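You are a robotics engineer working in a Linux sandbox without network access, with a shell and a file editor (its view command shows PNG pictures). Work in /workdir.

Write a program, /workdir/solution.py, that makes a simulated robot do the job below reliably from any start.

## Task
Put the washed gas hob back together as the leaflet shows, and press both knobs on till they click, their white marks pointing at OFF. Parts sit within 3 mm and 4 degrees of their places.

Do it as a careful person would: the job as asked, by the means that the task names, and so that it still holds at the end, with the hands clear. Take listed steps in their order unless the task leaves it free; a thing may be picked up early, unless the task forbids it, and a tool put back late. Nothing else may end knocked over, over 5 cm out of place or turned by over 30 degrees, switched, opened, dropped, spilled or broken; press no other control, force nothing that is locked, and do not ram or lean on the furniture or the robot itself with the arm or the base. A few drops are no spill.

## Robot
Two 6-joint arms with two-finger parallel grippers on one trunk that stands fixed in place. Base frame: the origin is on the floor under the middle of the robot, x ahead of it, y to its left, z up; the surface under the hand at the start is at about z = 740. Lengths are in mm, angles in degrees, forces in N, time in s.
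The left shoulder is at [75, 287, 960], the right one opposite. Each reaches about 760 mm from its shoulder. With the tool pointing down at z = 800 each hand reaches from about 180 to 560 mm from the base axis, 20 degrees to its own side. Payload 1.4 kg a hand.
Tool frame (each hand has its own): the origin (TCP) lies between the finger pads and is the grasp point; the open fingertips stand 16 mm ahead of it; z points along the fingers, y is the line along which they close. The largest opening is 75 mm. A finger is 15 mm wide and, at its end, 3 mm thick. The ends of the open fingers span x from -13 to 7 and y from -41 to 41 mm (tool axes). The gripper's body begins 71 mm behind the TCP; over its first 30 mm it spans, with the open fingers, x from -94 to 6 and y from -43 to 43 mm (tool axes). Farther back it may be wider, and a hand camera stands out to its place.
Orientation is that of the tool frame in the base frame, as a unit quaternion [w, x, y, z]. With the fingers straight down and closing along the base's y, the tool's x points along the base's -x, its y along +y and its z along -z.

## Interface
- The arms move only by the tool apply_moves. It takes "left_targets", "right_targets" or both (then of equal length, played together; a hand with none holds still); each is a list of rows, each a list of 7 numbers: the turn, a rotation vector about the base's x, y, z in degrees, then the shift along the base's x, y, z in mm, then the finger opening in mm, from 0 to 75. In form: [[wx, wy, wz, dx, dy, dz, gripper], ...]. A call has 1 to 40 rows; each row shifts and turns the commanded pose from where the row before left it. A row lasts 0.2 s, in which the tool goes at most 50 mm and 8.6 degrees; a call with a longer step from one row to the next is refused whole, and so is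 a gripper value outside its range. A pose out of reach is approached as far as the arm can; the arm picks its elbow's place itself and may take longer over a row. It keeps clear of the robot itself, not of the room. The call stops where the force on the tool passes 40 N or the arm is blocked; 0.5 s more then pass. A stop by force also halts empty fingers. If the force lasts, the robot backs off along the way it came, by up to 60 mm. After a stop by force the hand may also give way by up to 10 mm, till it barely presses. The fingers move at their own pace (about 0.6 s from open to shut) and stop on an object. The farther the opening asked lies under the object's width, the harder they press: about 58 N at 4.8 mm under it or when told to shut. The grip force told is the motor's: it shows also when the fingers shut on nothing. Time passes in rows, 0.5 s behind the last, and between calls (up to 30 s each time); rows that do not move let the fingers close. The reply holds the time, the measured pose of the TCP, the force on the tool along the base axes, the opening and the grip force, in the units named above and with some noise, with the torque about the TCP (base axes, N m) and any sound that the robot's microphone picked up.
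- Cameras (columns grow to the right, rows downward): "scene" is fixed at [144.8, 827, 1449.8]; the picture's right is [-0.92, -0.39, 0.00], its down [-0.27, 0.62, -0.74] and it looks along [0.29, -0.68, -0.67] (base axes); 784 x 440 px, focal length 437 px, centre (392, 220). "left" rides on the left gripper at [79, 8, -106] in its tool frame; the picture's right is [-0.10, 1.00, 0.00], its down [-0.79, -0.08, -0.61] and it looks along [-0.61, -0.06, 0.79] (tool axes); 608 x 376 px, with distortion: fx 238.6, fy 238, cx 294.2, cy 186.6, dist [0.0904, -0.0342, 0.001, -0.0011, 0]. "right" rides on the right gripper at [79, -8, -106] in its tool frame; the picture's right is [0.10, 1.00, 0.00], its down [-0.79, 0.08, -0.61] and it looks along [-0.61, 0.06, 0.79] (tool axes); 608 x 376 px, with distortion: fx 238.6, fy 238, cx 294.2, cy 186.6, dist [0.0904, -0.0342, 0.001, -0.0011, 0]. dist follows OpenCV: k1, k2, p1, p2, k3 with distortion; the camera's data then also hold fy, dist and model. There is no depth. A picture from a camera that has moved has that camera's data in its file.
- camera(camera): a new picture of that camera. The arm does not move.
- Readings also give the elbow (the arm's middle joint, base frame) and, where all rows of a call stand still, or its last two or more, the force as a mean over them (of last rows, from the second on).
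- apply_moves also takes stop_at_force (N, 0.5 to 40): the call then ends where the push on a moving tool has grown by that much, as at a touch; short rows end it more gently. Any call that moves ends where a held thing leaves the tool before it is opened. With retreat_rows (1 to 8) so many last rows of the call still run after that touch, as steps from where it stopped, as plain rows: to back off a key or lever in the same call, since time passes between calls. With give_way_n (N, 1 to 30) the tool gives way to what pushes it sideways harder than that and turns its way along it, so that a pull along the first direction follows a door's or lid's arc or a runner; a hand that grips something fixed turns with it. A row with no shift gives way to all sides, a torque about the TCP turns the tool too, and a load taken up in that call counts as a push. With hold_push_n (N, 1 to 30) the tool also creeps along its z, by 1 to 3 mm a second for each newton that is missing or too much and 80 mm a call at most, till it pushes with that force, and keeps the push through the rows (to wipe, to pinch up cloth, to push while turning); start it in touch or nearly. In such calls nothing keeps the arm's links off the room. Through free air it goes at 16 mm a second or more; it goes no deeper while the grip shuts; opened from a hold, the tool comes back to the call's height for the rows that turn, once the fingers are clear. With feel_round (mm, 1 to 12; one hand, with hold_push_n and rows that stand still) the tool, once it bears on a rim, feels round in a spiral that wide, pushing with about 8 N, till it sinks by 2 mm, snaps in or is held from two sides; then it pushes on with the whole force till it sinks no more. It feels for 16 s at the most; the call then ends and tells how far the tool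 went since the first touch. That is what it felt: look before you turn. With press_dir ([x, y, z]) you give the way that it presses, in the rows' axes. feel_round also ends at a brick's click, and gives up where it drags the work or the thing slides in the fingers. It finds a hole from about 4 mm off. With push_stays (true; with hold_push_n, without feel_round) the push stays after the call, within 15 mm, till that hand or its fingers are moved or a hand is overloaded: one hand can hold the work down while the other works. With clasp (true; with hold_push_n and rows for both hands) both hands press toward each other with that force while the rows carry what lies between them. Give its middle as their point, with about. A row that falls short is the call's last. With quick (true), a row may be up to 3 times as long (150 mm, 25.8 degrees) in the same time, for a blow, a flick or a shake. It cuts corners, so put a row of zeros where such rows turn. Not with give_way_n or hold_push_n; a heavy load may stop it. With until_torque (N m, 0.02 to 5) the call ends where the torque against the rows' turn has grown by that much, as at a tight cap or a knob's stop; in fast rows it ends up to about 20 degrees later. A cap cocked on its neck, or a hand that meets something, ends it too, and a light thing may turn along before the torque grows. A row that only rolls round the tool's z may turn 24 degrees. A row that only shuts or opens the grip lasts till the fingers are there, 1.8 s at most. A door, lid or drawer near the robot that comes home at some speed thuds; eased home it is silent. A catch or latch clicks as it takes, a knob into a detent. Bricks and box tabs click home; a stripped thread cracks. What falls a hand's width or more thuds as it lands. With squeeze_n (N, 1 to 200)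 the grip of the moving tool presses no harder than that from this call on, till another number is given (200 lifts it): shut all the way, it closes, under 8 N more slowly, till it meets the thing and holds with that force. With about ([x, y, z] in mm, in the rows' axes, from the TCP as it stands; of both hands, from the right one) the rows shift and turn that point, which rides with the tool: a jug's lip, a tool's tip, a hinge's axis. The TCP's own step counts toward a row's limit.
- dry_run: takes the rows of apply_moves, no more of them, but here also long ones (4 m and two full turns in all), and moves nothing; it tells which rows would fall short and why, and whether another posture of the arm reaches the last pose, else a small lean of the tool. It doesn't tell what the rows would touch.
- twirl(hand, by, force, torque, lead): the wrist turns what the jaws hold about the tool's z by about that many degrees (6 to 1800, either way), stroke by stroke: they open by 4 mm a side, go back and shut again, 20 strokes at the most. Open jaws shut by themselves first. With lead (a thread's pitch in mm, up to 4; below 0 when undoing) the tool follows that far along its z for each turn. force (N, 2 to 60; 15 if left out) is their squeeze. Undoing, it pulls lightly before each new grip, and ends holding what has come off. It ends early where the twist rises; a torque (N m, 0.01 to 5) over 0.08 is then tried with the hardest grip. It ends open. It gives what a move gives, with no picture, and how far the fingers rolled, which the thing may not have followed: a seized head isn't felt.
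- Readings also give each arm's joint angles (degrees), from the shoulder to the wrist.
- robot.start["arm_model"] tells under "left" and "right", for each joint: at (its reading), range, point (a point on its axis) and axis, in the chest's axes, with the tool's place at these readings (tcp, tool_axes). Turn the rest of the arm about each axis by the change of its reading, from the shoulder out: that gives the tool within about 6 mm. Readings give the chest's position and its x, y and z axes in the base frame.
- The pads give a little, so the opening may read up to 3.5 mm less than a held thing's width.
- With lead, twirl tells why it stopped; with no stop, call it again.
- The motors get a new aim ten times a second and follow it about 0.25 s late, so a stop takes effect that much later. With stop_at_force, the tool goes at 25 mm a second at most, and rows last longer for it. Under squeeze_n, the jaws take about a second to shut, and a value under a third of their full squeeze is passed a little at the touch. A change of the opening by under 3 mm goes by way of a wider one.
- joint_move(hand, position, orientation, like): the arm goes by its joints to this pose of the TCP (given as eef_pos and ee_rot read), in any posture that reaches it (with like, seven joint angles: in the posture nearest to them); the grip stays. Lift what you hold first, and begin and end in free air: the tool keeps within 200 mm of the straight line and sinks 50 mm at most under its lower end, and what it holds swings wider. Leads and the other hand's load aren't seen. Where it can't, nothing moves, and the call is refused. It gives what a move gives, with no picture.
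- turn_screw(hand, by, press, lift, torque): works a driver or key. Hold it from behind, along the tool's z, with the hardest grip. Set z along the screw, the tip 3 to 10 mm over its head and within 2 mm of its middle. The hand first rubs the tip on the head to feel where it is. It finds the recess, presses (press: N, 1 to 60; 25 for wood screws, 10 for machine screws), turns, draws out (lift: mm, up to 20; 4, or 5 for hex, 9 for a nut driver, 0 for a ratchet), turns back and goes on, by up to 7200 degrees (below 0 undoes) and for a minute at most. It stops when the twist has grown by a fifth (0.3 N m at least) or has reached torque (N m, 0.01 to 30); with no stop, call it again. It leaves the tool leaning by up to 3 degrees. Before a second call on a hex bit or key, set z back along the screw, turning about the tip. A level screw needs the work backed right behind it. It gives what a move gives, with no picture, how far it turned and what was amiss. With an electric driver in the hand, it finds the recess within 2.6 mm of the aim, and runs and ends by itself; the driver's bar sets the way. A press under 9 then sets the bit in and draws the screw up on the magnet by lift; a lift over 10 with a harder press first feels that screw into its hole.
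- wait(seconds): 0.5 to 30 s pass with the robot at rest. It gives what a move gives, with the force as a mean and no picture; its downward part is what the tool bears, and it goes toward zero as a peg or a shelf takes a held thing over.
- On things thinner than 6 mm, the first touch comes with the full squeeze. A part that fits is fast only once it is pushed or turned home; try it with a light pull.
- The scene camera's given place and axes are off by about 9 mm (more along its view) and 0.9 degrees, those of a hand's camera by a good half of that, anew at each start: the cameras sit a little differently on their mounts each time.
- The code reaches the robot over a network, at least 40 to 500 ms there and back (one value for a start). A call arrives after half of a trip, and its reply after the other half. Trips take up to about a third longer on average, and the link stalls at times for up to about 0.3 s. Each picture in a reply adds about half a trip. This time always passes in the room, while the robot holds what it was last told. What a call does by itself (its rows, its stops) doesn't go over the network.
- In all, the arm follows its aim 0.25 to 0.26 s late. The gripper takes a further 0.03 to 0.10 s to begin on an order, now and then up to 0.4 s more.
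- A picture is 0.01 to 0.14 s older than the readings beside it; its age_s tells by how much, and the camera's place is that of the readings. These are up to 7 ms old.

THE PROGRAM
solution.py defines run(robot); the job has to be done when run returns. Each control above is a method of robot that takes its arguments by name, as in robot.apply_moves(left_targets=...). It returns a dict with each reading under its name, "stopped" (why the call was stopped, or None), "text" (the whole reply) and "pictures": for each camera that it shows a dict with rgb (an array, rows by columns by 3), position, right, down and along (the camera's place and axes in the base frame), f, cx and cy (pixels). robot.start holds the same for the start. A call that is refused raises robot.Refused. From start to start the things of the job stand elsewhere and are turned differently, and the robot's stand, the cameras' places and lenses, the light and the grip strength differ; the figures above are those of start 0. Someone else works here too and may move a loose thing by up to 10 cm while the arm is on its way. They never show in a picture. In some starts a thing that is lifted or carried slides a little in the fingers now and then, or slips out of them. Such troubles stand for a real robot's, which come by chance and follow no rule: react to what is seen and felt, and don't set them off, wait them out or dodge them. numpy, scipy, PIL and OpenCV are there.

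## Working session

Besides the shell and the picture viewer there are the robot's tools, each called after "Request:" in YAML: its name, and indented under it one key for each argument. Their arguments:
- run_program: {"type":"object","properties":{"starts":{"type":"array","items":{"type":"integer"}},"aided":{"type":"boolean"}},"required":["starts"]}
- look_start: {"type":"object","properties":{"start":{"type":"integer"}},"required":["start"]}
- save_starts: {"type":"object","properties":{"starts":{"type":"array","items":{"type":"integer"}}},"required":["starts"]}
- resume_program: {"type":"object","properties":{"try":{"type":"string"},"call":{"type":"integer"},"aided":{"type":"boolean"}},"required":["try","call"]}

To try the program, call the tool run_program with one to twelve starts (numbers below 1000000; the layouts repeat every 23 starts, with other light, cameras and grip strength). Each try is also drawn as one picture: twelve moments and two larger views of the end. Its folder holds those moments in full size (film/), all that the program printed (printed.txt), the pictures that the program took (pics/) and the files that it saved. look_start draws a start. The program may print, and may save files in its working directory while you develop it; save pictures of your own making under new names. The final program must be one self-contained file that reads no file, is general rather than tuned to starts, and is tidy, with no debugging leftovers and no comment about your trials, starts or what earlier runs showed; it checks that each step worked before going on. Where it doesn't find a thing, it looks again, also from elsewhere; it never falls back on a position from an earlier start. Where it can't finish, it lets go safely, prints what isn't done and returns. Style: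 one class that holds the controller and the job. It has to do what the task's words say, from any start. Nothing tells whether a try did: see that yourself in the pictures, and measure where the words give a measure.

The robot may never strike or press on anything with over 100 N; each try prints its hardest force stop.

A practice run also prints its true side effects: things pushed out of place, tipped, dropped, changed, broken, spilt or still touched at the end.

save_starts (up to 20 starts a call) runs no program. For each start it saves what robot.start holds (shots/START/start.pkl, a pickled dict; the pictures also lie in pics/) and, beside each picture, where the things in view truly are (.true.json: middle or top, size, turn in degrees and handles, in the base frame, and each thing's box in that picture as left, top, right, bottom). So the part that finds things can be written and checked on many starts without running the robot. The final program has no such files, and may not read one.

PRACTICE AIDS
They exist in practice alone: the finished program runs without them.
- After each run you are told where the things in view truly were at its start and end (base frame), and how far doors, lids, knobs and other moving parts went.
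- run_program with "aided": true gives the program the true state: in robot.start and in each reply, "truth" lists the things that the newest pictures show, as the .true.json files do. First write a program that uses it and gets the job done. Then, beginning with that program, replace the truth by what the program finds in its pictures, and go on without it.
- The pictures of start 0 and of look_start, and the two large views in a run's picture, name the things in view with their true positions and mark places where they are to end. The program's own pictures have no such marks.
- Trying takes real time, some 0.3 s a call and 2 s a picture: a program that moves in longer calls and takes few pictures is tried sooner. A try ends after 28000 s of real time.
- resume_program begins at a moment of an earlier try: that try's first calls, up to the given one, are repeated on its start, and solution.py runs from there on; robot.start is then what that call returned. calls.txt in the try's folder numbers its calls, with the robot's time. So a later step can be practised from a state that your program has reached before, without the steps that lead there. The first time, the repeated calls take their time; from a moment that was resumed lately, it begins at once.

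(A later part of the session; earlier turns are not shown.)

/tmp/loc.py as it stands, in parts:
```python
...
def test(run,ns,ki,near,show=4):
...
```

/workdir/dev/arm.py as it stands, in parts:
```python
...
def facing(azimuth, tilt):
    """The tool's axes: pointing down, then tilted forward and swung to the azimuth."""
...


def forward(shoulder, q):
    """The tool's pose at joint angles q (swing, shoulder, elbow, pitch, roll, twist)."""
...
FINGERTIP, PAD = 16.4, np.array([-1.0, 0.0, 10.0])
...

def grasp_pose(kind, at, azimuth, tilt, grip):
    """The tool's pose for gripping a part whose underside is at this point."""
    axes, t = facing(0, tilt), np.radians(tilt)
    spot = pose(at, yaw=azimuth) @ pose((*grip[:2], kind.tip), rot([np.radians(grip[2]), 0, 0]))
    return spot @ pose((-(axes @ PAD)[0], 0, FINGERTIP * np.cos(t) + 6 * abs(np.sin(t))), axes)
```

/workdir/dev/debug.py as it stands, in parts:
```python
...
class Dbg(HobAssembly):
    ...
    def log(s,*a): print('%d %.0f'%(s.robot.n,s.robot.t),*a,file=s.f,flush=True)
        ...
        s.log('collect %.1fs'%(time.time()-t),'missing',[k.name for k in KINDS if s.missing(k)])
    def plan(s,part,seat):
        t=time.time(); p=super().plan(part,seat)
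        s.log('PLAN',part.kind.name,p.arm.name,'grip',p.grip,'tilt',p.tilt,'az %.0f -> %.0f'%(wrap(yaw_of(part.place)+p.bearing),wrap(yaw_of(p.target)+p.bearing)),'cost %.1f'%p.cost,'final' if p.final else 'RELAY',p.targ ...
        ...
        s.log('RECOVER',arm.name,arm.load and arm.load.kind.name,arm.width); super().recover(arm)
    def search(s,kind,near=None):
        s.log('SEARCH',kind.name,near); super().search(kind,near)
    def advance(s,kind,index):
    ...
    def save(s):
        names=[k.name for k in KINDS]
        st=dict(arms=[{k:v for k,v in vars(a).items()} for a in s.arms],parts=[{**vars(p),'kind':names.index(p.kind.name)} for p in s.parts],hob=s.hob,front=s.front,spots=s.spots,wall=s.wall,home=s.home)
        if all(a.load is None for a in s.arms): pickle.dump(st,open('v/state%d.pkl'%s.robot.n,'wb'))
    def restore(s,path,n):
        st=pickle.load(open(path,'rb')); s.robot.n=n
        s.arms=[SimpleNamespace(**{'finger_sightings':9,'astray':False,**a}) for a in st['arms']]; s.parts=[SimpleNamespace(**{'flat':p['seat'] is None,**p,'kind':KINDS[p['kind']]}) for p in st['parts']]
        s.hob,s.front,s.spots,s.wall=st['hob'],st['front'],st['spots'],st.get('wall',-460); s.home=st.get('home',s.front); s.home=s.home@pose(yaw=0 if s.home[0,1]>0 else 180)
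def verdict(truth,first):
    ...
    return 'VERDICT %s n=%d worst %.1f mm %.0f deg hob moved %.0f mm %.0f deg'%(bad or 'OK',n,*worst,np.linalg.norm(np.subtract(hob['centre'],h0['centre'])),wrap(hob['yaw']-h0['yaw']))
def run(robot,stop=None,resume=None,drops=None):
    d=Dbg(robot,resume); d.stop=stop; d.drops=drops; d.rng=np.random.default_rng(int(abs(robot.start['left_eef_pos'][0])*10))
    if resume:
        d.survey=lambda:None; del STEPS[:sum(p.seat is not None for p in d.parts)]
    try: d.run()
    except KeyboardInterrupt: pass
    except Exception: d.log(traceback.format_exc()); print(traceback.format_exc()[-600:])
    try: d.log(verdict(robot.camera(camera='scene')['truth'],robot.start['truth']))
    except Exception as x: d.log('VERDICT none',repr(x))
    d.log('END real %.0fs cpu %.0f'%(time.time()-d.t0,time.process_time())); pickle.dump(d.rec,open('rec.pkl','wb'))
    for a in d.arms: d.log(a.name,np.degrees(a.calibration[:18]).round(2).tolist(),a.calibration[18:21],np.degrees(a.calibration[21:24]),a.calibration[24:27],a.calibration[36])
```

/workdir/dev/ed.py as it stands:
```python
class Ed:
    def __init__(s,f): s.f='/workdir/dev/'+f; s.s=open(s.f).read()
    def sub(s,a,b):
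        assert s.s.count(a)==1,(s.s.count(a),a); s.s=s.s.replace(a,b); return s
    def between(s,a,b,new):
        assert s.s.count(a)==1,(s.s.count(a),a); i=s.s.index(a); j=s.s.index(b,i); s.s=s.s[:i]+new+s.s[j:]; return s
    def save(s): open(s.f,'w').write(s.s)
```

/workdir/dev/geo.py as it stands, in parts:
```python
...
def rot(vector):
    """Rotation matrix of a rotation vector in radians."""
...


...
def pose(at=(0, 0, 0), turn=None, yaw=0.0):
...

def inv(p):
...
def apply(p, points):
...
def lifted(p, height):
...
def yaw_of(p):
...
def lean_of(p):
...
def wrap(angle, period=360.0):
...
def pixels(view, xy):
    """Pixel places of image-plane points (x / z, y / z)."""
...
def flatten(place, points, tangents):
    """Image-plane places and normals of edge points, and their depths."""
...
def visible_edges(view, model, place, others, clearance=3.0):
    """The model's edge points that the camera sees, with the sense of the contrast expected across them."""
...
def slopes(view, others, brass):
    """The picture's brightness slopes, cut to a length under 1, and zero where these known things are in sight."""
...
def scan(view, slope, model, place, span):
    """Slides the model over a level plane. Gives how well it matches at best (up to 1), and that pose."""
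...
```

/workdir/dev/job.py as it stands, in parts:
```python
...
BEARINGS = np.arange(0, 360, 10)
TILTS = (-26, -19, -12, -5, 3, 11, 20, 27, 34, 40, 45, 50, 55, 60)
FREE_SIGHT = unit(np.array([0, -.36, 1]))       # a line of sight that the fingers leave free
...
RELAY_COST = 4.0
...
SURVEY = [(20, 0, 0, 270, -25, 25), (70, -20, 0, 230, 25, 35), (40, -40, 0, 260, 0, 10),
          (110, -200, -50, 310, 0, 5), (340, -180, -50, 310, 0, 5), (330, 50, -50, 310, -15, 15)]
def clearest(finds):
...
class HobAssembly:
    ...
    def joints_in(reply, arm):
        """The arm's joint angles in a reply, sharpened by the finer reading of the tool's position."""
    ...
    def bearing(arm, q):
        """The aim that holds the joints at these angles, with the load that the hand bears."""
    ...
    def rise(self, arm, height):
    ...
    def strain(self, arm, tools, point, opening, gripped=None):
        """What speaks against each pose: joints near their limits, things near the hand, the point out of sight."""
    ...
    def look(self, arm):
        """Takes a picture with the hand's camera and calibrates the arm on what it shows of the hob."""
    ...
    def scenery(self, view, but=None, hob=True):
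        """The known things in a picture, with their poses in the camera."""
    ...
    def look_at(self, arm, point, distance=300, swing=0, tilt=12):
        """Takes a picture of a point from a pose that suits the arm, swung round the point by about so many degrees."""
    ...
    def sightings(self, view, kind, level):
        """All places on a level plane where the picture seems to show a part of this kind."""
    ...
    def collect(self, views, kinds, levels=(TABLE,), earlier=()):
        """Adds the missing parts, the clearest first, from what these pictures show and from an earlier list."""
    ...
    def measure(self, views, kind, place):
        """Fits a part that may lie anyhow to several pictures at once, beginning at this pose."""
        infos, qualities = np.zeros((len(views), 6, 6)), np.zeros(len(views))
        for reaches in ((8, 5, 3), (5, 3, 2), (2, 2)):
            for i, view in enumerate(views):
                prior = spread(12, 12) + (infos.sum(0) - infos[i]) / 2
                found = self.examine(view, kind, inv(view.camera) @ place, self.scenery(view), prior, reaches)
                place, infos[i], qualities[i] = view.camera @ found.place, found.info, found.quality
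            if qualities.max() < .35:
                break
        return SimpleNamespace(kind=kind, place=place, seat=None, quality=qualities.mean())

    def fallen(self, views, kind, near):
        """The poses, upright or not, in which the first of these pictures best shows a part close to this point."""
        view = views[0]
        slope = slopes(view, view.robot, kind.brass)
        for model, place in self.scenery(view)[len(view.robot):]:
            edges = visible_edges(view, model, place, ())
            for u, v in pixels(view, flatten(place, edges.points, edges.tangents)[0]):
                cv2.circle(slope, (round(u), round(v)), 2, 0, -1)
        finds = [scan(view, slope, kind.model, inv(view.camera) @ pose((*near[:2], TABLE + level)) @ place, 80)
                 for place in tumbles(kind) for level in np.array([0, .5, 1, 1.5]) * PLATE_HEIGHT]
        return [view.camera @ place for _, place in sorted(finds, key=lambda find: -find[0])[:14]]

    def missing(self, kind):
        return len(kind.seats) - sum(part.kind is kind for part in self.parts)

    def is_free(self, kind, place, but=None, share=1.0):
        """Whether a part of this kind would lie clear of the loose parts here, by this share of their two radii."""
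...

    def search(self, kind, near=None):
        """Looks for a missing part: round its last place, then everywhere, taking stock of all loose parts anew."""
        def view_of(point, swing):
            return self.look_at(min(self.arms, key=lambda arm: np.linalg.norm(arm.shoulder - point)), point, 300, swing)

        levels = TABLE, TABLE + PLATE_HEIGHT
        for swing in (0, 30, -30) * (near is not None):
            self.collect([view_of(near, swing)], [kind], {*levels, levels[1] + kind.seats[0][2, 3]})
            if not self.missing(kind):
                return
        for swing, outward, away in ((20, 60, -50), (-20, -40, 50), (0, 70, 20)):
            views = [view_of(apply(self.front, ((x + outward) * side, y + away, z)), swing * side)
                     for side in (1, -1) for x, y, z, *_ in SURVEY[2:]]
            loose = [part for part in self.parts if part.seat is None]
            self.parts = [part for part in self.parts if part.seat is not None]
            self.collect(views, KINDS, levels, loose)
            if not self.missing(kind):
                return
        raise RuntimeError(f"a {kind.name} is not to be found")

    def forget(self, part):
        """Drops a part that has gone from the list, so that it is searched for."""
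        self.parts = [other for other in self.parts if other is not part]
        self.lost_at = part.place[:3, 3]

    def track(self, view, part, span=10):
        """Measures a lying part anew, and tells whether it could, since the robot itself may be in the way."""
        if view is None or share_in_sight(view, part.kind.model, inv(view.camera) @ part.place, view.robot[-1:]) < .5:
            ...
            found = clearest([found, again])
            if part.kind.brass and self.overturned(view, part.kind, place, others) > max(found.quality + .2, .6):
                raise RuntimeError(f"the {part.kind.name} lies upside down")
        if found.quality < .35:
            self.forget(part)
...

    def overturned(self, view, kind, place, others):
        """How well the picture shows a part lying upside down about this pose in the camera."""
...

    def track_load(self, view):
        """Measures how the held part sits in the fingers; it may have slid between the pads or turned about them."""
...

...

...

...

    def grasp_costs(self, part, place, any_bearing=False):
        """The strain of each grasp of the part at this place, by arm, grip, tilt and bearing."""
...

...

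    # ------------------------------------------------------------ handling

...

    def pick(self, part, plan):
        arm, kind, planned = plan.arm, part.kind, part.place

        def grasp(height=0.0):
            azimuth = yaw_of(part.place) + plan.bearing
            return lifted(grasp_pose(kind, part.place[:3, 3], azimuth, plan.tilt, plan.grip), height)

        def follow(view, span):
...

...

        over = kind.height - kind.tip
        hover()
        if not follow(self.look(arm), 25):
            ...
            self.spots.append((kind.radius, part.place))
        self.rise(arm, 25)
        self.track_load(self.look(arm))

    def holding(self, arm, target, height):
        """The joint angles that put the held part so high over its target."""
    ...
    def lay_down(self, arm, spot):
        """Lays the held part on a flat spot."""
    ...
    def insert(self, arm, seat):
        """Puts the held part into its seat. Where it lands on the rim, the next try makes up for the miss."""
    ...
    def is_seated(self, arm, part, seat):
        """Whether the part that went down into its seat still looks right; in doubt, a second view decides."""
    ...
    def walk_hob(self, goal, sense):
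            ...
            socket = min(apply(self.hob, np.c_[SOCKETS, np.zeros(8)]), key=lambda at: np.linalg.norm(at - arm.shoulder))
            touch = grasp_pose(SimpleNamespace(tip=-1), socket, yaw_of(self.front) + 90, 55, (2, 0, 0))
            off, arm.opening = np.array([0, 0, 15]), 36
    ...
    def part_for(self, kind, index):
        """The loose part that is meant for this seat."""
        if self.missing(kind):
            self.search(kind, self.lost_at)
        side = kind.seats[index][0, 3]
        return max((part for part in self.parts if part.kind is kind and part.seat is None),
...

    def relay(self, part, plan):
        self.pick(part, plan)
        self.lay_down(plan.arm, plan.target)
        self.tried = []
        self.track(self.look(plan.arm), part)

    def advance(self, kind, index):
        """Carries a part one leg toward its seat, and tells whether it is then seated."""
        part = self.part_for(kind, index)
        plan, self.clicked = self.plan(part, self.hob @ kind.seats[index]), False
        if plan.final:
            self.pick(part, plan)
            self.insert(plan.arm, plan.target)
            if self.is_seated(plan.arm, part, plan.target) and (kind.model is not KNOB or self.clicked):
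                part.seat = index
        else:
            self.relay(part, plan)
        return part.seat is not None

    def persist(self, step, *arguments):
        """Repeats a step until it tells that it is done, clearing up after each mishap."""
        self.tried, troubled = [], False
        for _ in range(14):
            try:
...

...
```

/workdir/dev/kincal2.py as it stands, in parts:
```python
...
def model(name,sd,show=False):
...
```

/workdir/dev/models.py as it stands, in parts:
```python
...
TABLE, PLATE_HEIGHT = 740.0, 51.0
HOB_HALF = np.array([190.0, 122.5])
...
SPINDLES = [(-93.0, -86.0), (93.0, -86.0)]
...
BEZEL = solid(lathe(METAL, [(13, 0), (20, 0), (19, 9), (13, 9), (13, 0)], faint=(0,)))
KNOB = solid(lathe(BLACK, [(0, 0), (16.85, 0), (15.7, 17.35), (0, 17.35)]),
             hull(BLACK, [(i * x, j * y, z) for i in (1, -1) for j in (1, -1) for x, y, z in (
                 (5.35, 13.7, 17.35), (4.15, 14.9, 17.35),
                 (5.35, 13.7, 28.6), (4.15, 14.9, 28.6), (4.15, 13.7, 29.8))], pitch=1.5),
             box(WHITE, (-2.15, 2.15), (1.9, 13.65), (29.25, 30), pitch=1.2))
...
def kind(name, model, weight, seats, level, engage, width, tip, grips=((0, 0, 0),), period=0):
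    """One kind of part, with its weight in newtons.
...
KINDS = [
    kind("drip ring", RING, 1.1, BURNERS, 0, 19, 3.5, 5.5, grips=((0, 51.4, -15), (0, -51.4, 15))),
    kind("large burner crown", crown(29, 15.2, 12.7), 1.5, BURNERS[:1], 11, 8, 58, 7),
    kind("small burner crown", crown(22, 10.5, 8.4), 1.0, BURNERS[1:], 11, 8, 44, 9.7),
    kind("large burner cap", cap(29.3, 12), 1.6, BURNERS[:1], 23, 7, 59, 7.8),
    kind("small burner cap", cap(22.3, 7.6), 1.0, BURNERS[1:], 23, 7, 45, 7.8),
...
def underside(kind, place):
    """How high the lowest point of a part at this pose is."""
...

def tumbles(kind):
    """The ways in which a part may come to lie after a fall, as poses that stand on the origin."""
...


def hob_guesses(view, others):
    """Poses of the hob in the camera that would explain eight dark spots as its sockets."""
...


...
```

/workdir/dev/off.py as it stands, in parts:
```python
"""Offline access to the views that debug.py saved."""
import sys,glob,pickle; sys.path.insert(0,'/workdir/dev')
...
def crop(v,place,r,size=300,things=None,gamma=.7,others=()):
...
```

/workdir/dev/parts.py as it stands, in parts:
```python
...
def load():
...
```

View /tmp/p.png

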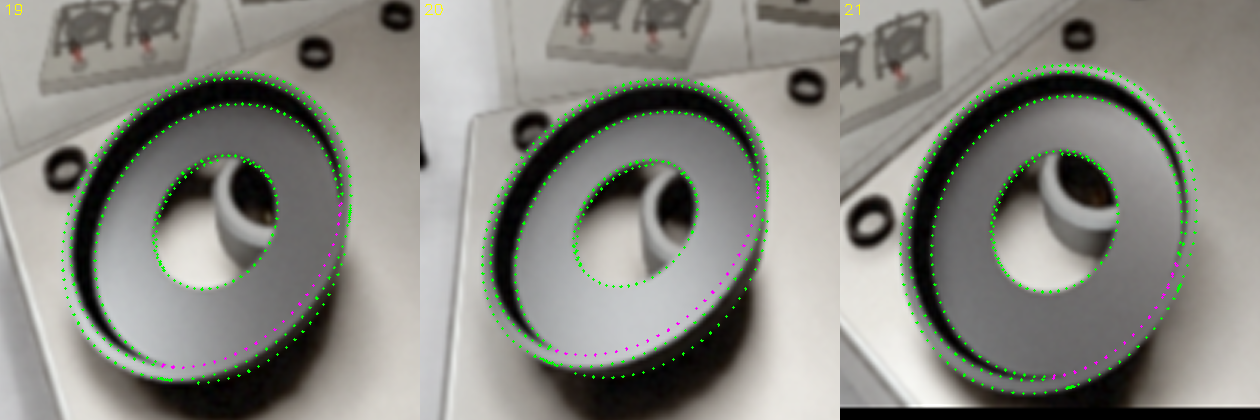

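```bash
cd /workdir/dev && PYTHONPATH=. python3 - <<'E'
from ed import Ed
e=Ed('job.py')
e.sub('''        return SimpleNamespace(kind=kind, place=place, seat=None, quality=qualities.mean())
''','''        points = apply(place, kind.model.points)
        sunk = (self.ground(points) - points[:, 2]).max()
        return SimpleNamespace(kind=kind, place=place, seat=None, quality=qualities.mean() - max(sunk - 1.5, 0) / 12)

    def ground(self, points):
        """The height of the table or of the hob's plate at these points."""
        return TABLE + PLATE_HEIGHT * (np.abs(apply(inv(self.hob), points)[..., :2]) < HOB_HALF - 6).all(-1)
''')
e.sub("[:14]]","[:20]]")
e.save()
E
python3 - <<'E'
import sys; sys.path.insert(0,'/tmp')
from loc import *
j,vs,F=test('042_start25',(71,74,77),2,(385,84),20)
k=KINDS[2]; f=max(F,key=lambda f:f.quality*(lean_of(f.place)<90)); ims=[]
g=j.measure(vs,k,f.place@pose((0,0,27.2),rot([np.pi,0,0]))); print(g.quality,lean_of(g.place),underside(k,g.place))
for v in vs:
    p=inv(v.camera)@g.place
    ims.append(np.vstack([crop(v,p@pose((0,0,8)),35,320),crop(v,p@pose((0,0,8)),35,320,[(k.model,p)],others=v.hand+v.hobthing)]))
cv2.imwrite('/tmp/p.png',np.hstack(ims))
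E
```

```text
042_start25 small burner crown 4.9+3.7s ([420.0, 93.0, 749.0], 180)
  #12 q 0.79 [435.07  94.86 748.71] lean 179 under 738.8
  #18 q 0.72 [433.2   96.06 750.3 ] lean 176 under 739.1
  #11 q 0.53 [429.32  97.08 759.15] lean 65 under 738.7
  #5 q 0.45 [433.05  95.84 744.05] lean 6 under 733.5
  #4 q 0.40 [432.83  96.93 746.66] lean 15 under 734.8
  #2 q 0.36 [433.82  95.51 742.84] lean 5 under 732.5
  #0 q 0.27 [434.33  95.34 741.63] lean 3 under 731.6
  #3 q 0.26 [434.4   95.22 741.45] lean 3 under 731.5
  #1 q 0.25 [434.45  95.17 741.34] lean 3 under 731.4
  #19 q 0.22 [405.77 106.45 794.  ] lean 22 under 781.3
  #16 q -0.09 [432.93  96.07 749.09] lean 149 under 729.5
  #15 q -0.23 [437.53  94.26 740.91] lean 34 under 727.2
  #6 q -0.36 [438.16  94.1  739.44] lean 33 under 725.7
  #14 q -0.48 [429.8   96.97 749.24] lean 117 under 725.3
  #7 q -0.48 [437.17  93.89 744.38] lean 64 under 724.0
  #9 q -0.48 [437.37  94.37 744.03] lean 61 under 724.1
  #8 q -0.58 [439.46  92.97 739.01] lean 42 under 723.3
  #13 q -0.59 [430.9   97.61 748.03] lean 116 under 724.1
  #10 q -0.60 [437.16  92.35 741.38] lean 53 under 723.0
  #17 q -0.70 [437.78  91.93 739.52] lean 50 under 721.8
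-0.4667076481244804 116.25477006628185 725.573336444259
```

View /tmp/p.png

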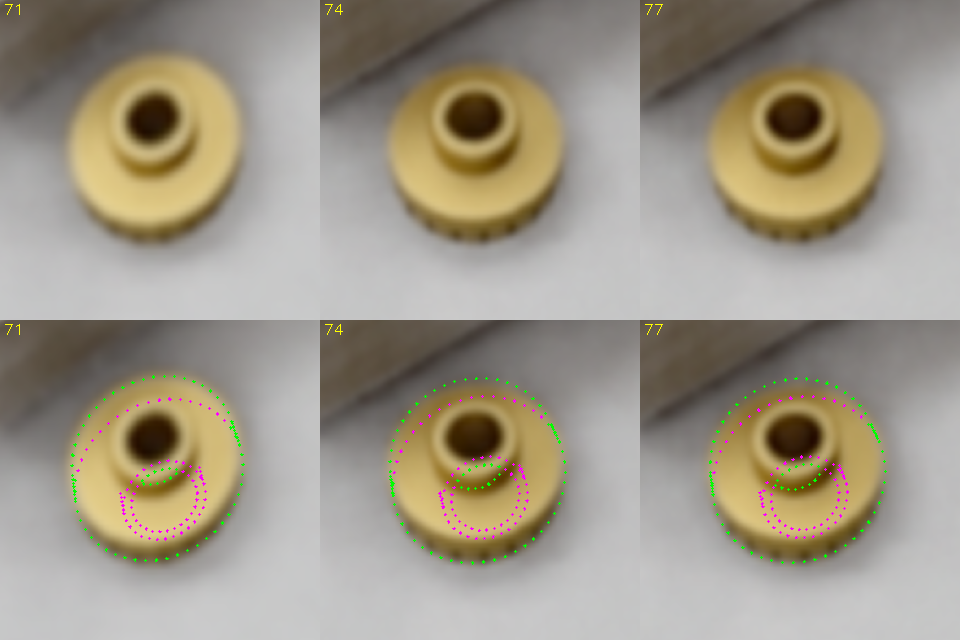

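```bash
cd /workdir/dev && PYTHONPATH=. python3 - <<'E'
from ed import Ed
e=Ed('models.py')
e.between('def tumbles(kind):','def hob_guesses','''def levelled(kind, place):
    """The pose made level, unless the part leans markedly."""
    return pose(place[:3, 3], yaw=yaw_of(place)) if np.radians(lean_of(place)) * kind.radius < 4 else place


def tumbles(kind, lean):
    """The ways in which a part may lie with its axis so many degrees off the vertical, as poses on the origin."""
    count = int(np.sin(np.radians(lean)) * (30 if kind.radius > 50 else 16)) + 1
    for way in np.linspace(0, 2 * np.pi, count, endpoint=False):
        tipped = pose(turn=rot(np.radians(lean) * np.array([np.cos(way), np.sin(way), 0])))
        for yaw in {0: [0], 90: range(-40, 50, 10), 360: range(0, 180, 45)}[kind.period]:
            place = tipped @ pose(-kind.model.centre, yaw=yaw)
            yield lifted(place, -underside(kind, place))


''')
e.save()
e=Ed('arm.py')
e.between('def grasp_pose','    return spot @ pose','''def grasp_pose(kind, stand, bearing, tilt, grip):
    """The tool's pose for gripping a part that stands at this pose."""
    axes, t = facing(0, tilt), np.radians(tilt)
    spot = stand @ pose(yaw=bearing) @ pose((*grip[:2], kind.tip), rot([np.radians(grip[2]), 0, 0]))
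''')
e.save()
e=Ed('job.py')
e.between('    def fallen(self','    def missing','''    def fallen(self, view, kind, near, span):
        """For each of a range of leans, the poses in which the picture best shows a part close to this point."""
        slope = slopes(view, view.robot, kind.brass)
        for model, place in self.scenery(view)[len(view.robot):]:       # the edges of known things don't count
            edges = visible_edges(view, model, place, ())
            for u, v in pixels(view, flatten(place, edges.points, edges.tangents)[0]):
                cv2.circle(slope, (round(u), round(v)), 2, 0, -1)
        levels = [inv(view.camera) @ pose((*near[:2], TABLE + share * PLATE_HEIGHT)) for share in (0, .5, 1, 1.5)]
        leans = np.arange(0, 49, 12) if kind.radius > 50 else np.arange(0, 91 if kind.model is BEZEL else 181, 22.5)
        for lean in leans:
            finds = [scan(view, slope, kind.model, at @ place, span) for place in tumbles(kind, lean) for at in levels]
            for _, place in sorted(finds, key=lambda find: -find[0])[:27 // len(leans)]:
                yield view.camera @ place

''')
e.between('    def search(self','        for swing, outward, away in','''    def view_of(self, point, swing):
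        return self.look_at(min(self.arms, key=lambda arm: np.linalg.norm(arm.shoulder - point)), point, 300, swing)

    def search_near(self, kind, near):
        """Looks from three sides for a part that has been moved or has fallen, and may lie anyhow."""
        near = np.array([*near[:2], self.ground(near)])
        views = [view for view in (self.view_of(near, swing) for swing in (30, -30, 0)) if view]
        for view, span in zip(views[::-1], (80, 130, 130)):
            guesses = [part.place for level in (TABLE, TABLE + PLATE_HEIGHT) for part in self.sightings(view, kind, level)]
            part = clearest(self.measure([view, *(other for other in views if other is not view)], kind, place)
                            for place in [*guesses, *self.fallen(view, kind, near, span)])
            if part.quality > .45:
                return self.parts.append(part)
        self.collect(views, [kind])

    def search(self, kind):
        """Looks for a missing part: round its last place, then everywhere, taking stock of all loose parts anew."""
        if self.lost_at is not None:
            self.search_near(kind, self.lost_at)
''')
e.between('        for swing, outward, away in','    def forget','''        for swing, outward, away in ((20, 60, -50), (-20, -40, 50), (0, 70, 20)):
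            if self.missing(kind):
                views = [self.view_of(apply(self.front, ((x + outward) * side, y + away, z)), swing * side)
                         for side in (1, -1) for x, y, z, *_ in SURVEY[2:]]
                loose = [part for part in self.parts if part.seat is None and part.flat]
                self.parts = [part for part in self.parts if part.seat is not None or not part.flat]
                self.collect(views, KINDS, (TABLE, TABLE + PLATE_HEIGHT), loose)
        if self.missing(kind):
            raise RuntimeError(f"a {kind.name} is not to be found")

''')
e.sub('''        return SimpleNamespace(kind=kind, place=place, seat=None, quality=qualities.mean() - max(sunk - 1.5, 0) / 12)
''','''        quality, place = qualities.mean() - max(sunk - 1.5, 0) / 12, levelled(kind, place)
        if any(np.linalg.norm((part.place - place)[:3, 3]) < 12 and part.kind.name[-3:] == kind.name[-3:]
               for part in self.parts):
            quality = 0.0       # it is another part, and a known one
        flat = lean_of(place) < 1 and abs(place[2, 3] - TABLE) < 4
        return SimpleNamespace(kind=kind, place=place, seat=None, flat=flat, quality=quality)
''')
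e.sub('''            if part.kind.brass and self.overturned(view, part.kind, place, others) > max(found.quality + .2, .6):
                raise RuntimeError(f"the {part.kind.name} lies upside down")
''','''            if part.flat and part.kind.brass:
                found.quality *= self.overturned(view, part.kind, place, others) < max(found.quality + .2, .6)
''')
e.between('    def grasp_costs','    # ------------------------------------------------------------ handling','''    def grasp_costs(self, part, stand, any_bearing=False, tilts=TILTS):
        """The strain of each grasp of the part standing at this pose, by arm, grip, tilt and bearing."""
        kind = part.kind
        costs = np.full((2, len(kind.grips), len(tilts), len(BEARINGS)), np.inf)
        for a, arm in enumerate(self.arms):
            outward = np.degrees(np.arctan2(*(stand[:3, 3] - arm.shoulder)[1::-1]))
            usable = np.abs(wrap(yaw_of(stand) + BEARINGS - outward)) < 110
            if kind.period == 90 and not any_bearing:
                usable &= BEARINGS % 90 == 0
            for g, grip in enumerate(kind.grips):
                tools = [grasp_pose(kind, stand, bearing, tilt, grip) for tilt in tilts for bearing in BEARINGS[usable]]
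                strains = self.strain(arm, tools, stand[:3, 3], kind.opening, part)
                costs[a, g][:, usable] = strains.reshape(len(tilts), -1)
        return costs + ((tilts[:, None] - 12) / 35) ** 2

    def pick_costs(self, part, stand, tilts=TILTS):
        """The same for the place where the part is; grasps like those already tried there cost more."""
        costs = self.grasp_costs(part, stand, tilts=tilts)
        for a, azimuth, tilt in self.tried:
            costs[a] += 4 * np.exp(-(wrap(yaw_of(stand) + BEARINGS - azimuth) / 20) ** 2
                                   - ((tilts[:, None] - tilt) / 15) ** 2)
        return costs

    def free_spots(self, part):
        """Level places where the part can be laid down for a while."""
        spots = [place for radius, place in self.spots if radius > part.kind.radius - 15]
        spots += [self.hob @ pose((0, SPINDLES[0][1], 0))] * int(part.kind.radius < 35)
        spots = [spot for spot in spots if self.is_free(part.kind, spot, but=part, share=1.2)]
        return [pose(spot[:3, 3]) for spot in spots + [part.place] * int(part.flat)]

    def choose(self, part, stand, options, tilts=TILTS):
        """The best of these options, each a site and its costs by arm, grip, tilt, bearing and the way to the site."""
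        costs, site = min(options, key=lambda option: option[0].min(), default=(np.array(np.inf), None))
        if np.isinf(costs.min()):
            raise RuntimeError(f"no grasp brings the {part.kind.name} to its place")
        a, g, t, b, *way = np.unravel_index(costs.argmin(), costs.shape)
        self.tried.append((a, yaw_of(stand) + BEARINGS[b], tilts[t]))
        return SimpleNamespace(arm=self.arms[a], stand=stand, site=site, way=way, cost=costs.min(),
                               tool=grasp_pose(part.kind, stand, BEARINGS[b], tilts[t], part.kind.grips[g]))

    def plan(self, part, seat):
        """Chooses the grasp and the part's next pose: its seat, or a spot from which it can be gripped better."""
        kind, count, part.place = part.kind, len(BEARINGS), levelled(part.kind, part.place)
        turned = (np.arange(count)[:, None] + np.arange(count)) % count

        def carries(start, end):
            return start[..., None] + end[..., turned]      # by arm, grip, tilt, bearing and turn

        still_to_turn = np.where(BEARINGS % (kind.period or 10) == 0, 0, np.inf)
        here, there = self.pick_costs(part, part.place), self.grasp_costs(part, seat)
        there += np.maximum(-5 - TILTS[:, None], 0) / 7       # leaning back, the camera judges heights badly
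        options = [(carries(here, there) + still_to_turn, seat)]
        if options[0][0].min() > RELAY_COST + 2:
            for spot in self.free_spots(part):
                between = self.grasp_costs(part, spot, any_bearing=True)
                onward = (carries(between, there).min((0, 1, 2, 3)) + still_to_turn[turned]).min(1)
                options.append((carries(here, between) + onward + RELAY_COST, spot))
        plan = self.choose(part, part.place, options)
        plan.target = plan.site @ pose(yaw=BEARINGS[plan.way[0]])
        return plan

    def plan_righting(self, part):
        """Chooses a grasp across an overturned part, and a tilt of the hand that lays it down nearest to upright.

        A part that is upside down comes to lie on its side at first.
        """
        kind, tilts = part.kind, np.arange(-46, 51, 6)
        middle = apply(part.place, (0, 0, kind.tip + 5))
        stand = pose((*middle[:2], max(middle[2] - 7, underside(kind, part.place) + 1.5) - kind.tip))
        ahead, across, up = np.array([part.place[:3, 2] @ rot([0, 0, b]) for b in np.radians(BEARINGS)]).T
        leans = wrap((np.degrees(np.arctan2(ahead, up)) + tilts[:, None])[..., None] - tilts)
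        here = self.pick_costs(part, stand, tilts) + np.where(np.abs(across) < .1, 0, np.inf)
        here = here[..., None] + np.interp(np.abs(leans), [10, 45, 90, 100, 110], [0, 3, 20, 26, 100])
        spots = [lifted(spot, kind.width / 2 - kind.tip - 5) for spot in self.free_spots(part)]
        options = [(here[..., None] + self.grasp_costs(part, spot, tilts=tilts)[:, :, None, None], spot) for spot in spots]
        plan = self.choose(part, stand, options, tilts)
        tool = grasp_pose(kind, plan.site, BEARINGS[plan.way[1]], tilts[plan.way[0]], kind.grips[0])
        target = tool @ inv(plan.tool) @ part.place
        plan.target = lifted(target, self.ground(target[:3, 3]) - underside(kind, target))
        return plan

''')
e.sub('TILTS = (-26, -19, -12, -5, 3, 11, 20, 27, 34, 40, 45, 50, 55, 60)','TILTS = np.array([-26, -19, -12, -5, 3, 11, 20, 27, 34, 40, 45, 50, 55, 60])')
e.sub('''        arm, kind, planned = plan.arm, part.kind, part.place

        def grasp(height=0.0):
            azimuth = yaw_of(part.place) + plan.bearing
            return lifted(grasp_pose(kind, part.place[:3, 3], azimuth, plan.tilt, plan.grip), height)
''','''        arm, kind, planned, pads = plan.arm, part.kind, part.place, apply(plan.tool, PAD)

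        def grasp(height=0.0):
            moved = part.place @ inv(planned)
            return pose(apply(moved, pads) + height * plan.stand[:3, 2], yaw=yaw_of(moved)) @ pose(-pads) @ plan.tool
''')
e.sub("        over = kind.height - kind.tip\n","        over = apply(inv(plan.stand) @ planned, kind.model.points)[:, 2].max() - kind.tip\n")
e.sub("grasp_pose(SimpleNamespace(tip=-1), socket, yaw_of(self.front) + 90, 55, (2, 0, 0))","grasp_pose(SimpleNamespace(tip=-1), pose(socket), yaw_of(self.front) + 90, 55, (2, 0, 0))")
e.sub("            self.search(kind, self.lost_at)\n","            self.search(kind)\n")
e.between('    def relay(self','    def persist','''    def relay(self, part, plan):
        self.pick(part, plan)
        self.lay_down(plan.arm, plan.target)
        self.tried = []
        if lean_of(plan.target) > 1:
            self.forget(part)       # it falls over as it is let go
        else:
            self.track(self.look(plan.arm), part)

    def advance(self, kind, index):
        """Carries a part one leg toward its seat, and tells whether it is then seated."""
        part, seat, self.clicked = self.part_for(kind, index), self.hob @ kind.seats[index], False
        plan = self.plan(part, seat) if lean_of(part.place) < 52 else self.plan_righting(part)
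        if plan.site is seat:
            self.pick(part, plan)
            self.insert(plan.arm, plan.target)
            if self.is_seated(plan.arm, part, plan.target) and (kind.model is not KNOB or self.clicked):
                part.seat = index
        else:
            self.relay(part, plan)
        return part.seat is not None

''')
e.save()
E
grep -nE "blocked" -B7 -A3 ../runs/047_start317/log.txt | cut -c1-200 | head -50
```

```text
395-251 650   drive [ -0.4   0.7 -27.6] err [ 0.1 -0.6  2. ] bias [-0.  -0.1  0.4 -0.4 -0.   0. ]
396-252 650 look 101 right hob 0.00 0 innov [0.0 0.0 -0.0 | -0.0 0.0 -0.0]
397-252 650   examine pan support q 0.90 share 0.90 n 360 [-1.4 1.6 -1.0 | -0.1 0.3 0.2]
398-253 652   drive [-0.4  2.  -3.1] err [-0.2 -3.1  0.7] bias [-0.  -0.1  0.4 -0.4 -0.   0. ]
399-254 652 look 102 right hob 0.00 0 innov [0.0 0.0 -0.0 | -0.0 0.0 -0.0]
400-254 652   examine pan support q 0.89 share 0.89 n 346 [0.9 -2.3 0.0 | 0.1 -0.1 -0.2]
401-255 654   fingers 0 6.8 moved [-0.3  0.2 -2.6]
402:256 657   REPLY ['stopped in row 8 (right hand): the arm was blocked; the commanded pose is now the measured one']
403:256 657 TROUBLE the right arm was stopped: stopped in row 8 (right hand): the arm was blocked; the commanded pose is now the measured one
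404-256 657 RECOVER left None 19.8
405-256 657 RECOVER right pan support 6.8
406-258 660   drive [ 0.3  0.2 30.1] err [-1.8 -0.5 -7.8] bias [-0.  -0.2  0.1 -0.1 -0.  -0. ]
--
420-269 682 look 105 right hob 0.00 0 innov [0.0 0.0 -0.0 | -0.0 0.0 -0.0]
421-269 682   examine pan support q 0.98 share 0.98 n 354 [-1.0 0.9 -1.4 | -0.2 1.3 0.0]
422-270 684   drive [ -0.9   3.  -28.3] err [-0.  -3.6  3.5] bias [-0.  -0.1  0.1 -0.1 -0.  -0. ]
423-271 686   drive [  0.2  -0.7 -31.1] err [-0.7  0.6  0.3] bias [-0.  -0.   0.  -0.1 -0.  -0. ]
424-272 686 look 106 right hob 0.00 0 innov [0.0 0.0 -0.0 | -0.0 0.0 -0.0]
425-272 686   examine pan support q 0.89 share 0.89 n 346 [-0.1 -0.4 -1.0 | 0.0 0.2 0.0]
426-273 688   fingers 0 6.8 moved [ 0.1  0.4 -0.1]
427:274 691   REPLY ['stopped in row 8 (right hand): the arm was blocked; the commanded pose is now the measured one']
428:274 691 TROUBLE the right arm was stopped: stopped in row 8 (right hand): the arm was blocked; the commanded pose is now the measured one
429-274 691 RECOVER left None 19.8
430-274 691 RECOVER right pan support 6.8
431-276 694   drive [ 0.1  0.1 30.1] err [-1.  -0.2 -5.2] bias [-0.  -0.2  0.1 -0.1 -0.  -0. ]
--
457-295 730   drive [ 4.3 -4.3  6. ] err [0.9 4.3 4.3] bias [ 0.1 -0.1  0.2 -0.2 -0.  -0. ]
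458-296 730 look 113 right hob 0.00 0 innov [0.0 0.0 -0.0 | -0.0 0.0 -0.0]
459-296 730   examine pan support q 0.89 share 0.89 n 375 [0.9 -1.6 0.5 | 0.1 -0.0 -0.2]
460-297 733   drive [-2.  -5.2 -7.3] err [0.4 3.2 1.5] bias [ 0.1 -0.1  0.2 -0.2 -0.  -0. ]
461-298 733 look 114 right hob 0.00 0 innov [0.0 0.0 -0.0 | -0.0 0.0 -0.0]
462-298 733   examine pan support q 0.89 share 0.89 n 341 [-0.3 0.6 -0.5 | 0.0 -0.0 0.0]
463-299 735   fingers 0 6.8 moved [-0.6 -0.6 -1.2]
464:300 738   REPLY ['stopped in row 8 (right hand): the arm was blocked; the commanded pose is now the measured one']
465:300 738 TROUBLE the right arm was stopped: stopped in row 8 (right hand): the arm was blocked; the commanded pose is now the measured one
466-300 738 RECOVER left None 19.8
467-300 738 RECOVER right pan support 6.8
468-302 741   drive [ 0.2 -0.5 30. ] err [-0.8  1.6 -6.5] bias [ 0.1 -0.3  0.1 -0.  -0.  -0. ]
--
482-313 764 look 117 right hob 0.00 0 innov [0.0 0.0 -0.0 | -0.0 0.0 -0.0]
483-313 764   examine pan support q 0.92 share 0.92 n 357 [-2.9 2.2 -2.0 | -0.0 1.1 0.2]
484-314 766   drive [ -1.3   0.5 -15.2] err [0.4 4.4 1.2] bias [-0.  -0.1  0.1 -0.  -0.  -0. ]
485-315 768   drive [ -0.3   3.  -28.9] err [-0.3 -3.5  0.1] bias [-0.  -0.1  0.1  0.  -0.  -0. ]
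486-316 768 look 118 right hob 0.00 0 innov [0.0 0.0 -0.0 | -0.0 0.0 -0.0]
487-316 768   examine pan support q 0.77 share 0.77 n 272 [-0.1 -0.4 0.0 | -0.1 0.4 -0.0]
488-317 770   fingers 0 6.8 moved [-0.4 -0.1 -0. ]
489:318 773   REPLY ['stopped in row 8 (right hand): the arm was blocked; the commanded pose is now the measured one']
490:318 773 TROUBLE the right arm was stopped: stopped in row 8 (right hand): the arm was blocked; the commanded pose is now the measured one
491-318 773 RECOVER left None 19.8
492-318 773 RECOVER right pan support 6.8
```

```bash
cd /workdir && grep -E "PLAN pan|TROUBLE|SEATED pan" runs/047_start317/log.txt | cut -c1-150; sed -n 404,420p runs/047_start317/log.txt | cut -c1-150; grep -E "^25[4-8]\b" runs/047_start317/calls.txt | cut -c1-400; python3 - <<'E'
import sys; sys.path.insert(0,'/workdir/dev')
from off import *
for run in ['047_start317']:
    R=pickle.load(open(f'/workdir/runs/{run}/rec.pkl','rb'))
    for r in R:
        if r['load']=='pan support' and r['pace']==8 and r['free']:
            print(r['n'],r['side'],np.degrees(r['q0']).round(1),'goal',np.degrees(r['w'][-1]-r['q0']).round(1),'miss',np.degrees(r['q']-r['w'][-1]).round(1),'aim-q',np.degrees(r['aim']-r['q']).round(1), 'aim-tool',(forward(0,r['aim'])-forward(0,r['q']))[:3,3].round())
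E
```

```text
177 424 TROUBLE the small burner cap is not where it was
226 560 PLAN pan support left grip (-47, 0, 0) tilt 34 az 33 -> 6 cost 1.9 final [605.3 100.1 791. ] 0.0s
246 630 SEATED pan support True [0.5 -0.2 -0.6 | -0.0 0.1 -0.0]
246 630 PLAN pan support right grip (-47, 0, 0) tilt 50 az -28 -> 6 cost 3.2 final [626.3 -84.7 791. ] 0.1s
256 657 TROUBLE the right arm was stopped: stopped in row 8 (right hand): the arm was blocked; the commanded pose is now the measured one
267 679 PLAN pan support right grip (-47, 0, 0) tilt 50 az -27 -> 6 cost 7.4 final [626.3 -84.7 791. ] 0.4s
274 691 TROUBLE the right arm was stopped: stopped in row 8 (right hand): the arm was blocked; the commanded pose is now the measured one
285 713 PLAN pan support right grip (-47, 0, 0) tilt 50 az -27 -> 6 cost 11.8 final [626.3 -84.7 791. ] 0.7s
300 738 TROUBLE the right arm was stopped: stopped in row 8 (right hand): the arm was blocked; the commanded pose is now the measured one
311 760 PLAN pan support right grip (-47, 0, 0) tilt 60 az -26 -> 6 cost 14.9 final [626.3 -84.7 791. ] 1.1s
318 773 TROUBLE the right arm was stopped: stopped in row 8 (right hand): the arm was blocked; the commanded pose is now the measured one
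326 787 PLAN pan support right grip (-47, 0, 0) tilt 40 az -25 -> 6 cost 12.5 final [626.3 -84.7 791. ] 1.2s
328 791 TROUBLE the pan support is not where it was
332 799 PLAN pan support right grip (-47, 0, 0) tilt 40 az -27 -> 6 cost 16.9 final [626.3 -84.7 791. ] 0.6s
354 851 SEATED pan support True [0.3 0.4 -0.4 | -0.1 0.1 -0.1]
256 657 RECOVER left None 19.8
256 657 RECOVER right pan support 6.8
258 660   drive [ 0.3  0.2 30.1] err [-1.8 -0.5 -7.8] bias [-0.  -0.2  0.1 -0.1 -0.  -0. ]
258 660 PUT pan support False
259 666   cross right [ 725.  -314.2  809. ] err [2.8 2.4 6.1]
260 666 look 103 right hob 0.00 0 innov [0.0 0.0 -0.0 | -0.0 0.0 -0.0]
260 666   load q 0.89 0.00  [-0.1 0.1 -0.6 | 0.1 -0.3 -0.0] off [1.4 3.8 30.8 | 0.3 -0.6 0.2]
261 668   drive [ -2.2   0.4 -21.5] err [ 0.2 -3.1  1.8] bias [-0.  -0.1  0.4 -0.2 -0.  -0. ]
262 670   press [ -0.1  -0.8 -12. ] err [0.9 0.8 4. ] bias [-0.  -0.1  0.4 -0.2 -0.  -0. ] F [-3.5 -0.6 -2. ]
263 672   press [-0.1 -0.6 -9.3] err [3.7 0.5 9.8] bias [-0.  -0.1  0.4 -0.2 -0.  -0. ] F [-0.7  0.1 -0.2]
264 672 look 104 right hob 0.00 0 innov [0.0 0.0 -0.0 | -0.0 0.0 -0.0]
264 672   load q 0.89 0.00  [-0.2 -0.1 -0.7 | -0.1 -0.2 -0.1] off [6.0 2.8 4.8 | 0.7 -1.9 0.1]
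266 676   fingers 20 19.8 moved [ 0.1  0.  -0.4]
267 679   drive [-0.1 -0.3 42.2] err [-2.4  0.1 -7.3] bias [-0.  -0.2  0.1  0.  -0.  -0. ]
267 679 PLAN pan support right grip (-47, 0, 0) tilt 50 az -27 -> 6 cost 7.4 final [626.3 -84.7 791. ] 0.4s
268 682   cross right [ 729.8 -315.   833.9] err [0.4 1.8 8.8]
269 682 look 105 right hob 0.00 0 innov [0.0 0.0 -0.0 | -0.0 0.0 -0.0]
254 652.7 s camera
255 654.2 s apply_moves
256 657.1 s apply_moves
257 658.0 s joint_move
258 660.3 s apply_moves
235 1 [ 1.5 59.6 62.8 28.8 15.7 28.8] goal [-0.  -2.1 -1.9  4.   0.   0. ] miss [-0.   0.4  0.5 -0.4 -0.  -0. ] aim-q [ 0.  -3.3 -1.7 -2.7  1.2  0. ] aim-tool [26.  5. 47.]
239 1 [-25.8  43.4  72.2  35.6  16.1  29.9] goal [-0.2  1.1  3.3 -5.1  0.2 -0. ] miss [ 0.  -0.4  0.   0.1 -0.2  0. ] aim-q [-0.2 -1.  -0.6 -4.2  2.   0. ] aim-tool [20. -6. 21.]
258 -1 [  2.8  65.5  55.4  12.9 -22.9 -19.7] goal [ 0.  -2.6 -1.9  4.5 -0.  -0. ] miss [-0.   0.4  0.7 -0.7 -0.1  0.1] aim-q [-0.  -3.4 -2.  -3.9 -1.8  0.3] aim-tool [25. -4. 63.]
261 -1 [  3.1  64.8  53.1  12.6 -23.6 -19.6] goal [-0.2  1.8  1.2 -2.3  0.1  0. ] miss [-0.3 -0.4  0.4 -0.4  0.   0.1] aim-q [-0.2 -1.1 -0.9 -5.3 -1.5 -0.1] aim-tool [22. -6. 35.]
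276 -1 [  2.7  66.6  52.7  14.2 -22.6 -19.1] goal [ 0.  -2.5 -2.1  4.6 -0.  -0. ] miss [-0.   0.5 -0.1  0.   0.   0.1] aim-q [-0.  -3.5 -1.6 -4.4 -1.3  0.3] aim-tool [25. -3. 63.]
279 -1 [  3.   65.4  51.9  13.  -23.1 -19. ] goal [-0.1  2.   0.3 -1.7 -0.2  0. ] miss [-0.4 -0.1 -0.1  0.4  0.1 -0. ] aim-q [-0.2 -1.4 -0.6 -6.  -1.9 -0. ] aim-tool [22. -7. 38.]
302 -1 [  2.9  68.3  49.8  15.  -22.3 -18.6] goal [ 0.  -2.4 -2.2  4.6 -0.  -0. ] miss [ 0.2  0.5  0.2 -0.5  0.   0.1] aim-q [ 0.3 -3.6 -1.7 -4.1 -1.3  0.3] aim-tool [25.  1. 64.]
305 -1 [  3.3  67.   48.7  14.3 -22.6 -18.5] goal [-0.5  1.8  1.  -2.2 -0.1  0. ] miss [-0.2 -0.4  0.7 -0.6 -0.2 -0. ] aim-q [-0.3 -1.2 -1.1 -5.3 -1.7 -0. ] aim-tool [22. -7. 37.]
341 -1 [  1.6  72.1  39.7  28.3 -18.4 -21.5] goal [ 0.  -3.4  1.1  2.3 -0.  -0. ] miss [ 0.   0.5 -0.7 -0.1 -0.1  0.1] aim-q [-0.1 -3.6 -0.6 -3.7 -1.2 -0.2] aim-tool [22. -3. 52.]
345 -1 [ 25.4  36.6  85.6  14.8 -12.3 -13.7] goal [ 0.2  1.7  3.1 -5.1 -0.4  0.2] miss [ 0.1 -0.2 -0.2 -0.2 -0.3 -0.2] aim-q [ 0.2 -1.  -0.7 -4.9 -1.  -0. ] aim-tool [20.  8. 27.]
347 -1 [ 25.7  38.1  88.6   9.6 -13.  -13.7] goal [0.  0.  0.  0.2 0.2 0. ] miss [-0.1 -0.1  0.  -0.1 -0.  -0. ] aim-q [ 0.1 -1.8 -1.1 -4.2 -0.4 -0. ] aim-tool [20.  9. 35.]
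```

```bash
cd /workdir/dev && PYTHONPATH=. python3 - <<'E'
from ed import Ed
e=Ed('job.py')
e.sub('''        self.rise(arm, 25)
        self.track_load(self.look(arm))

    def holding''','''        for height in [5] * (kind.weight > 3) + [25]:       # a heavy part's weight is taken up first
            self.rise(arm, height)
        self.track_load(self.look(arm))

    def holding''')
e.save()
e=Ed('debug.py')
e.between("    def plan(s,part,seat):","    def track_load","""    def choose(s,part,stand,*a):
        p=super().choose(part,stand,*a); _,az,tilt=s.tried[-1]
        s.log('PLAN',part.kind.name,p.arm.name,'lean %.0f'%lean_of(part.place),'tilt',tilt,'az %.0f'%wrap(az),'cost %.1f'%p.cost,'to',p.site[:3,3],p.way); return p
    def plan_righting(s,part):
        p=super().plan_righting(part); s.log('RIGHTING to lean %.0f'%lean_of(p.target)); return p
    def measure(s,*a):
        s.quiet=True; f=super().measure(*a); s.quiet=False; s.cands.append(f); return f
    def sightings(s,*a):
        q=s.quiet; s.quiet=True; r=list(super().sightings(*a)); s.quiet=q; return r
    def search_near(s,kind,near):
        s.cands=[]; t=time.time(); c=time.process_time(); n=s.nv; super().search_near(kind,near)
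        T=[t for t in s.robot.truth or [] if t['name']==kind.name]; T=T and min(T,key=lambda t:np.hypot(*(np.array(t['centre'])-near)[:2]))
        s.log('NEAR',kind.name,'views',n+1,s.nv,'near',near,'truth',T and (T['centre'],T['tilt']),'cpu %.0f'%(time.process_time()-c),'missing' if s.missing(kind) else 'found')
        last=None
        for f in sorted(s.cands,key=lambda f:-f.quality)[:12]:
            c=apply(f.place,(0,0,kind.height/2))
            if last is None or np.abs(last-[*c,lean_of(f.place)/3]).max()>2: s.log('   CAND q %.2f'%f.quality,c,'lean %.0f'%lean_of(f.place),'flat'*int(f.flat))
            last=np.array([*c,lean_of(f.place)/3])
""")
e.sub("""    def search(s,kind,near=None):
        s.log('SEARCH',kind.name,near); super().search(kind,near)""","""    fails=0
    def search(s,kind):
        s.save(); s.log('SEARCH',kind.name,s.lost_at)
        if s.fails>=1: raise KeyboardInterrupt
        s.fails+=1; super().search(kind); s.fails=0""")
e.sub("wall=s.wall,home=s.home)","wall=s.wall,home=s.home,lost_at=s.lost_at)")
e.sub("s.home=st.get('home',s.front);","s.lost_at=st.get('lost_at'); s.home=st.get('home',s.front);")
e.sub("def run(robot,stop=None,resume=None,drops=None):","def run(robot,stop=None,resume=None,drops=None,patch=None):")
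e.sub("    try: d.run()\n","    if patch: patch(d)\n    try: d.run()\n")
e.save()
E
grep -n "s.drops and" debug.py; sed -n 44,48p ../runs/047_start321/calls.txt; ls ../runs/047_start321/v/state* ../runs/047_start311/v/state*
cat > /workdir/solution.py <<'F'
import sys; sys.path.insert(0,'/workdir/dev'); import debug, numpy as np
def patch(d):
    d.robot.n=46; d.lost_at=np.array([564.6,78.4,843.3])
    d.parts=[p for p in d.parts if not (p.kind.name=='drip ring' and p.place[1,3]>0)]
    for a in d.arms:
        a.q=d.joints_in(d.robot.start,a); a.posture=d.robot.start[a.name+'_joint angles']; a.astray=True; a.parked=False; a.width=d.robot.start[a.name+'_gripper_width']
def run(robot): debug.run(robot,stop=('drip ring',1),resume=('047_start321',31),patch=patch)
F
```

```text
82:        if s.drops and (arm.load.kind.name,s.index) not in s.dropped: s.dropped.add((arm.load.kind.name,s.index)); s.armed=True
44 140.7 s apply_moves
45 141.6 s joint_move
46 144.0 s apply_moves
47 147.9 s apply_moves
48 148.1 s camera
../runs/047_start311/v/state31.pkl
../runs/047_start311/v/state52.pkl
../runs/047_start311/v/state871.pkl
../runs/047_start321/v/state31.pkl
../runs/047_start321/v/state852.pkl
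```

Request:
resume_program:
  try: "047_start321"
  call: 46
  aided: true

```text
start 321: the program ran to its end; ended at 229 s after 39 calls; force stops 0; side effects: none; picture: runs/048_start321/film.png
truly, at the start (base frame, mm): gas hob middle [536.0, -19.0, 776.0], turned -88.0 degrees; drip ring middle [476.0, 293.0, 748.0], turned 161.0 degrees; large burner crown middle [349.0, -309.0, 749.0], turned -1.0 degrees; large burner cap middle [322.0, 156.0, 748.0], turned -115.0 degrees; pan support middle [690.0, 298.0, 765.0], turned -148.0 degrees; knob bezel middle [354.0, 38.0, 744.0], turned 126.0 degrees; drip ring middle [361.0, -428.0, 748.0], turned -115.0 degrees; small burner crown middle [358.0, 347.0, 749.0], turned 2.0 degrees; small burner cap middle [352.0, -158.0, 748.0], turned -3.0 degrees; pan support middle [537.0, -361.0, 765.0], turned 97.0 degrees; knob bezel middle [325.0, -236.0, 744.0], turned 116.0 degrees; hob knob middle [304.0, -45.0, 755.0], turned 104.0 degrees; hob knob middle [421.0, -302.0, 755.0], turned -60.0 degrees
truly, at the end (base frame, mm): gas hob middle [536.0, -19.0, 776.0], turned -88.0 degrees; drip ring middle [568.0, 74.0, 798.0], turned 134.0 degrees; large burner crown middle [349.0, -309.0, 749.0], turned -1.0 degrees; large burner cap middle [322.0, 156.0, 748.0], turned -115.0 degrees; pan support middle [690.0, 298.0, 765.0], turned -148.0 degrees; drip ring middle [361.0, -428.0, 748.0], turned -115.0 degrees; small burner crown middle [358.0, 347.0, 749.0], turned 2.0 degrees; small burner cap middle [352.0, -158.0, 748.0], turned -3.0 degrees; pan support middle [537.0, -361.0, 765.0], turned 97.0 degrees; knob bezel middle [325.0, -236.0, 744.0], turned 116.0 degrees; hob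 knob middle [304.0, -45.0, 755.0], turned 104.0 degrees; hob knob middle [421.0, -302.0, 755.0], turned -60.0 degrees; leaflet middle [788.0, -42.0, 873.0], turned -89.0 degrees
```

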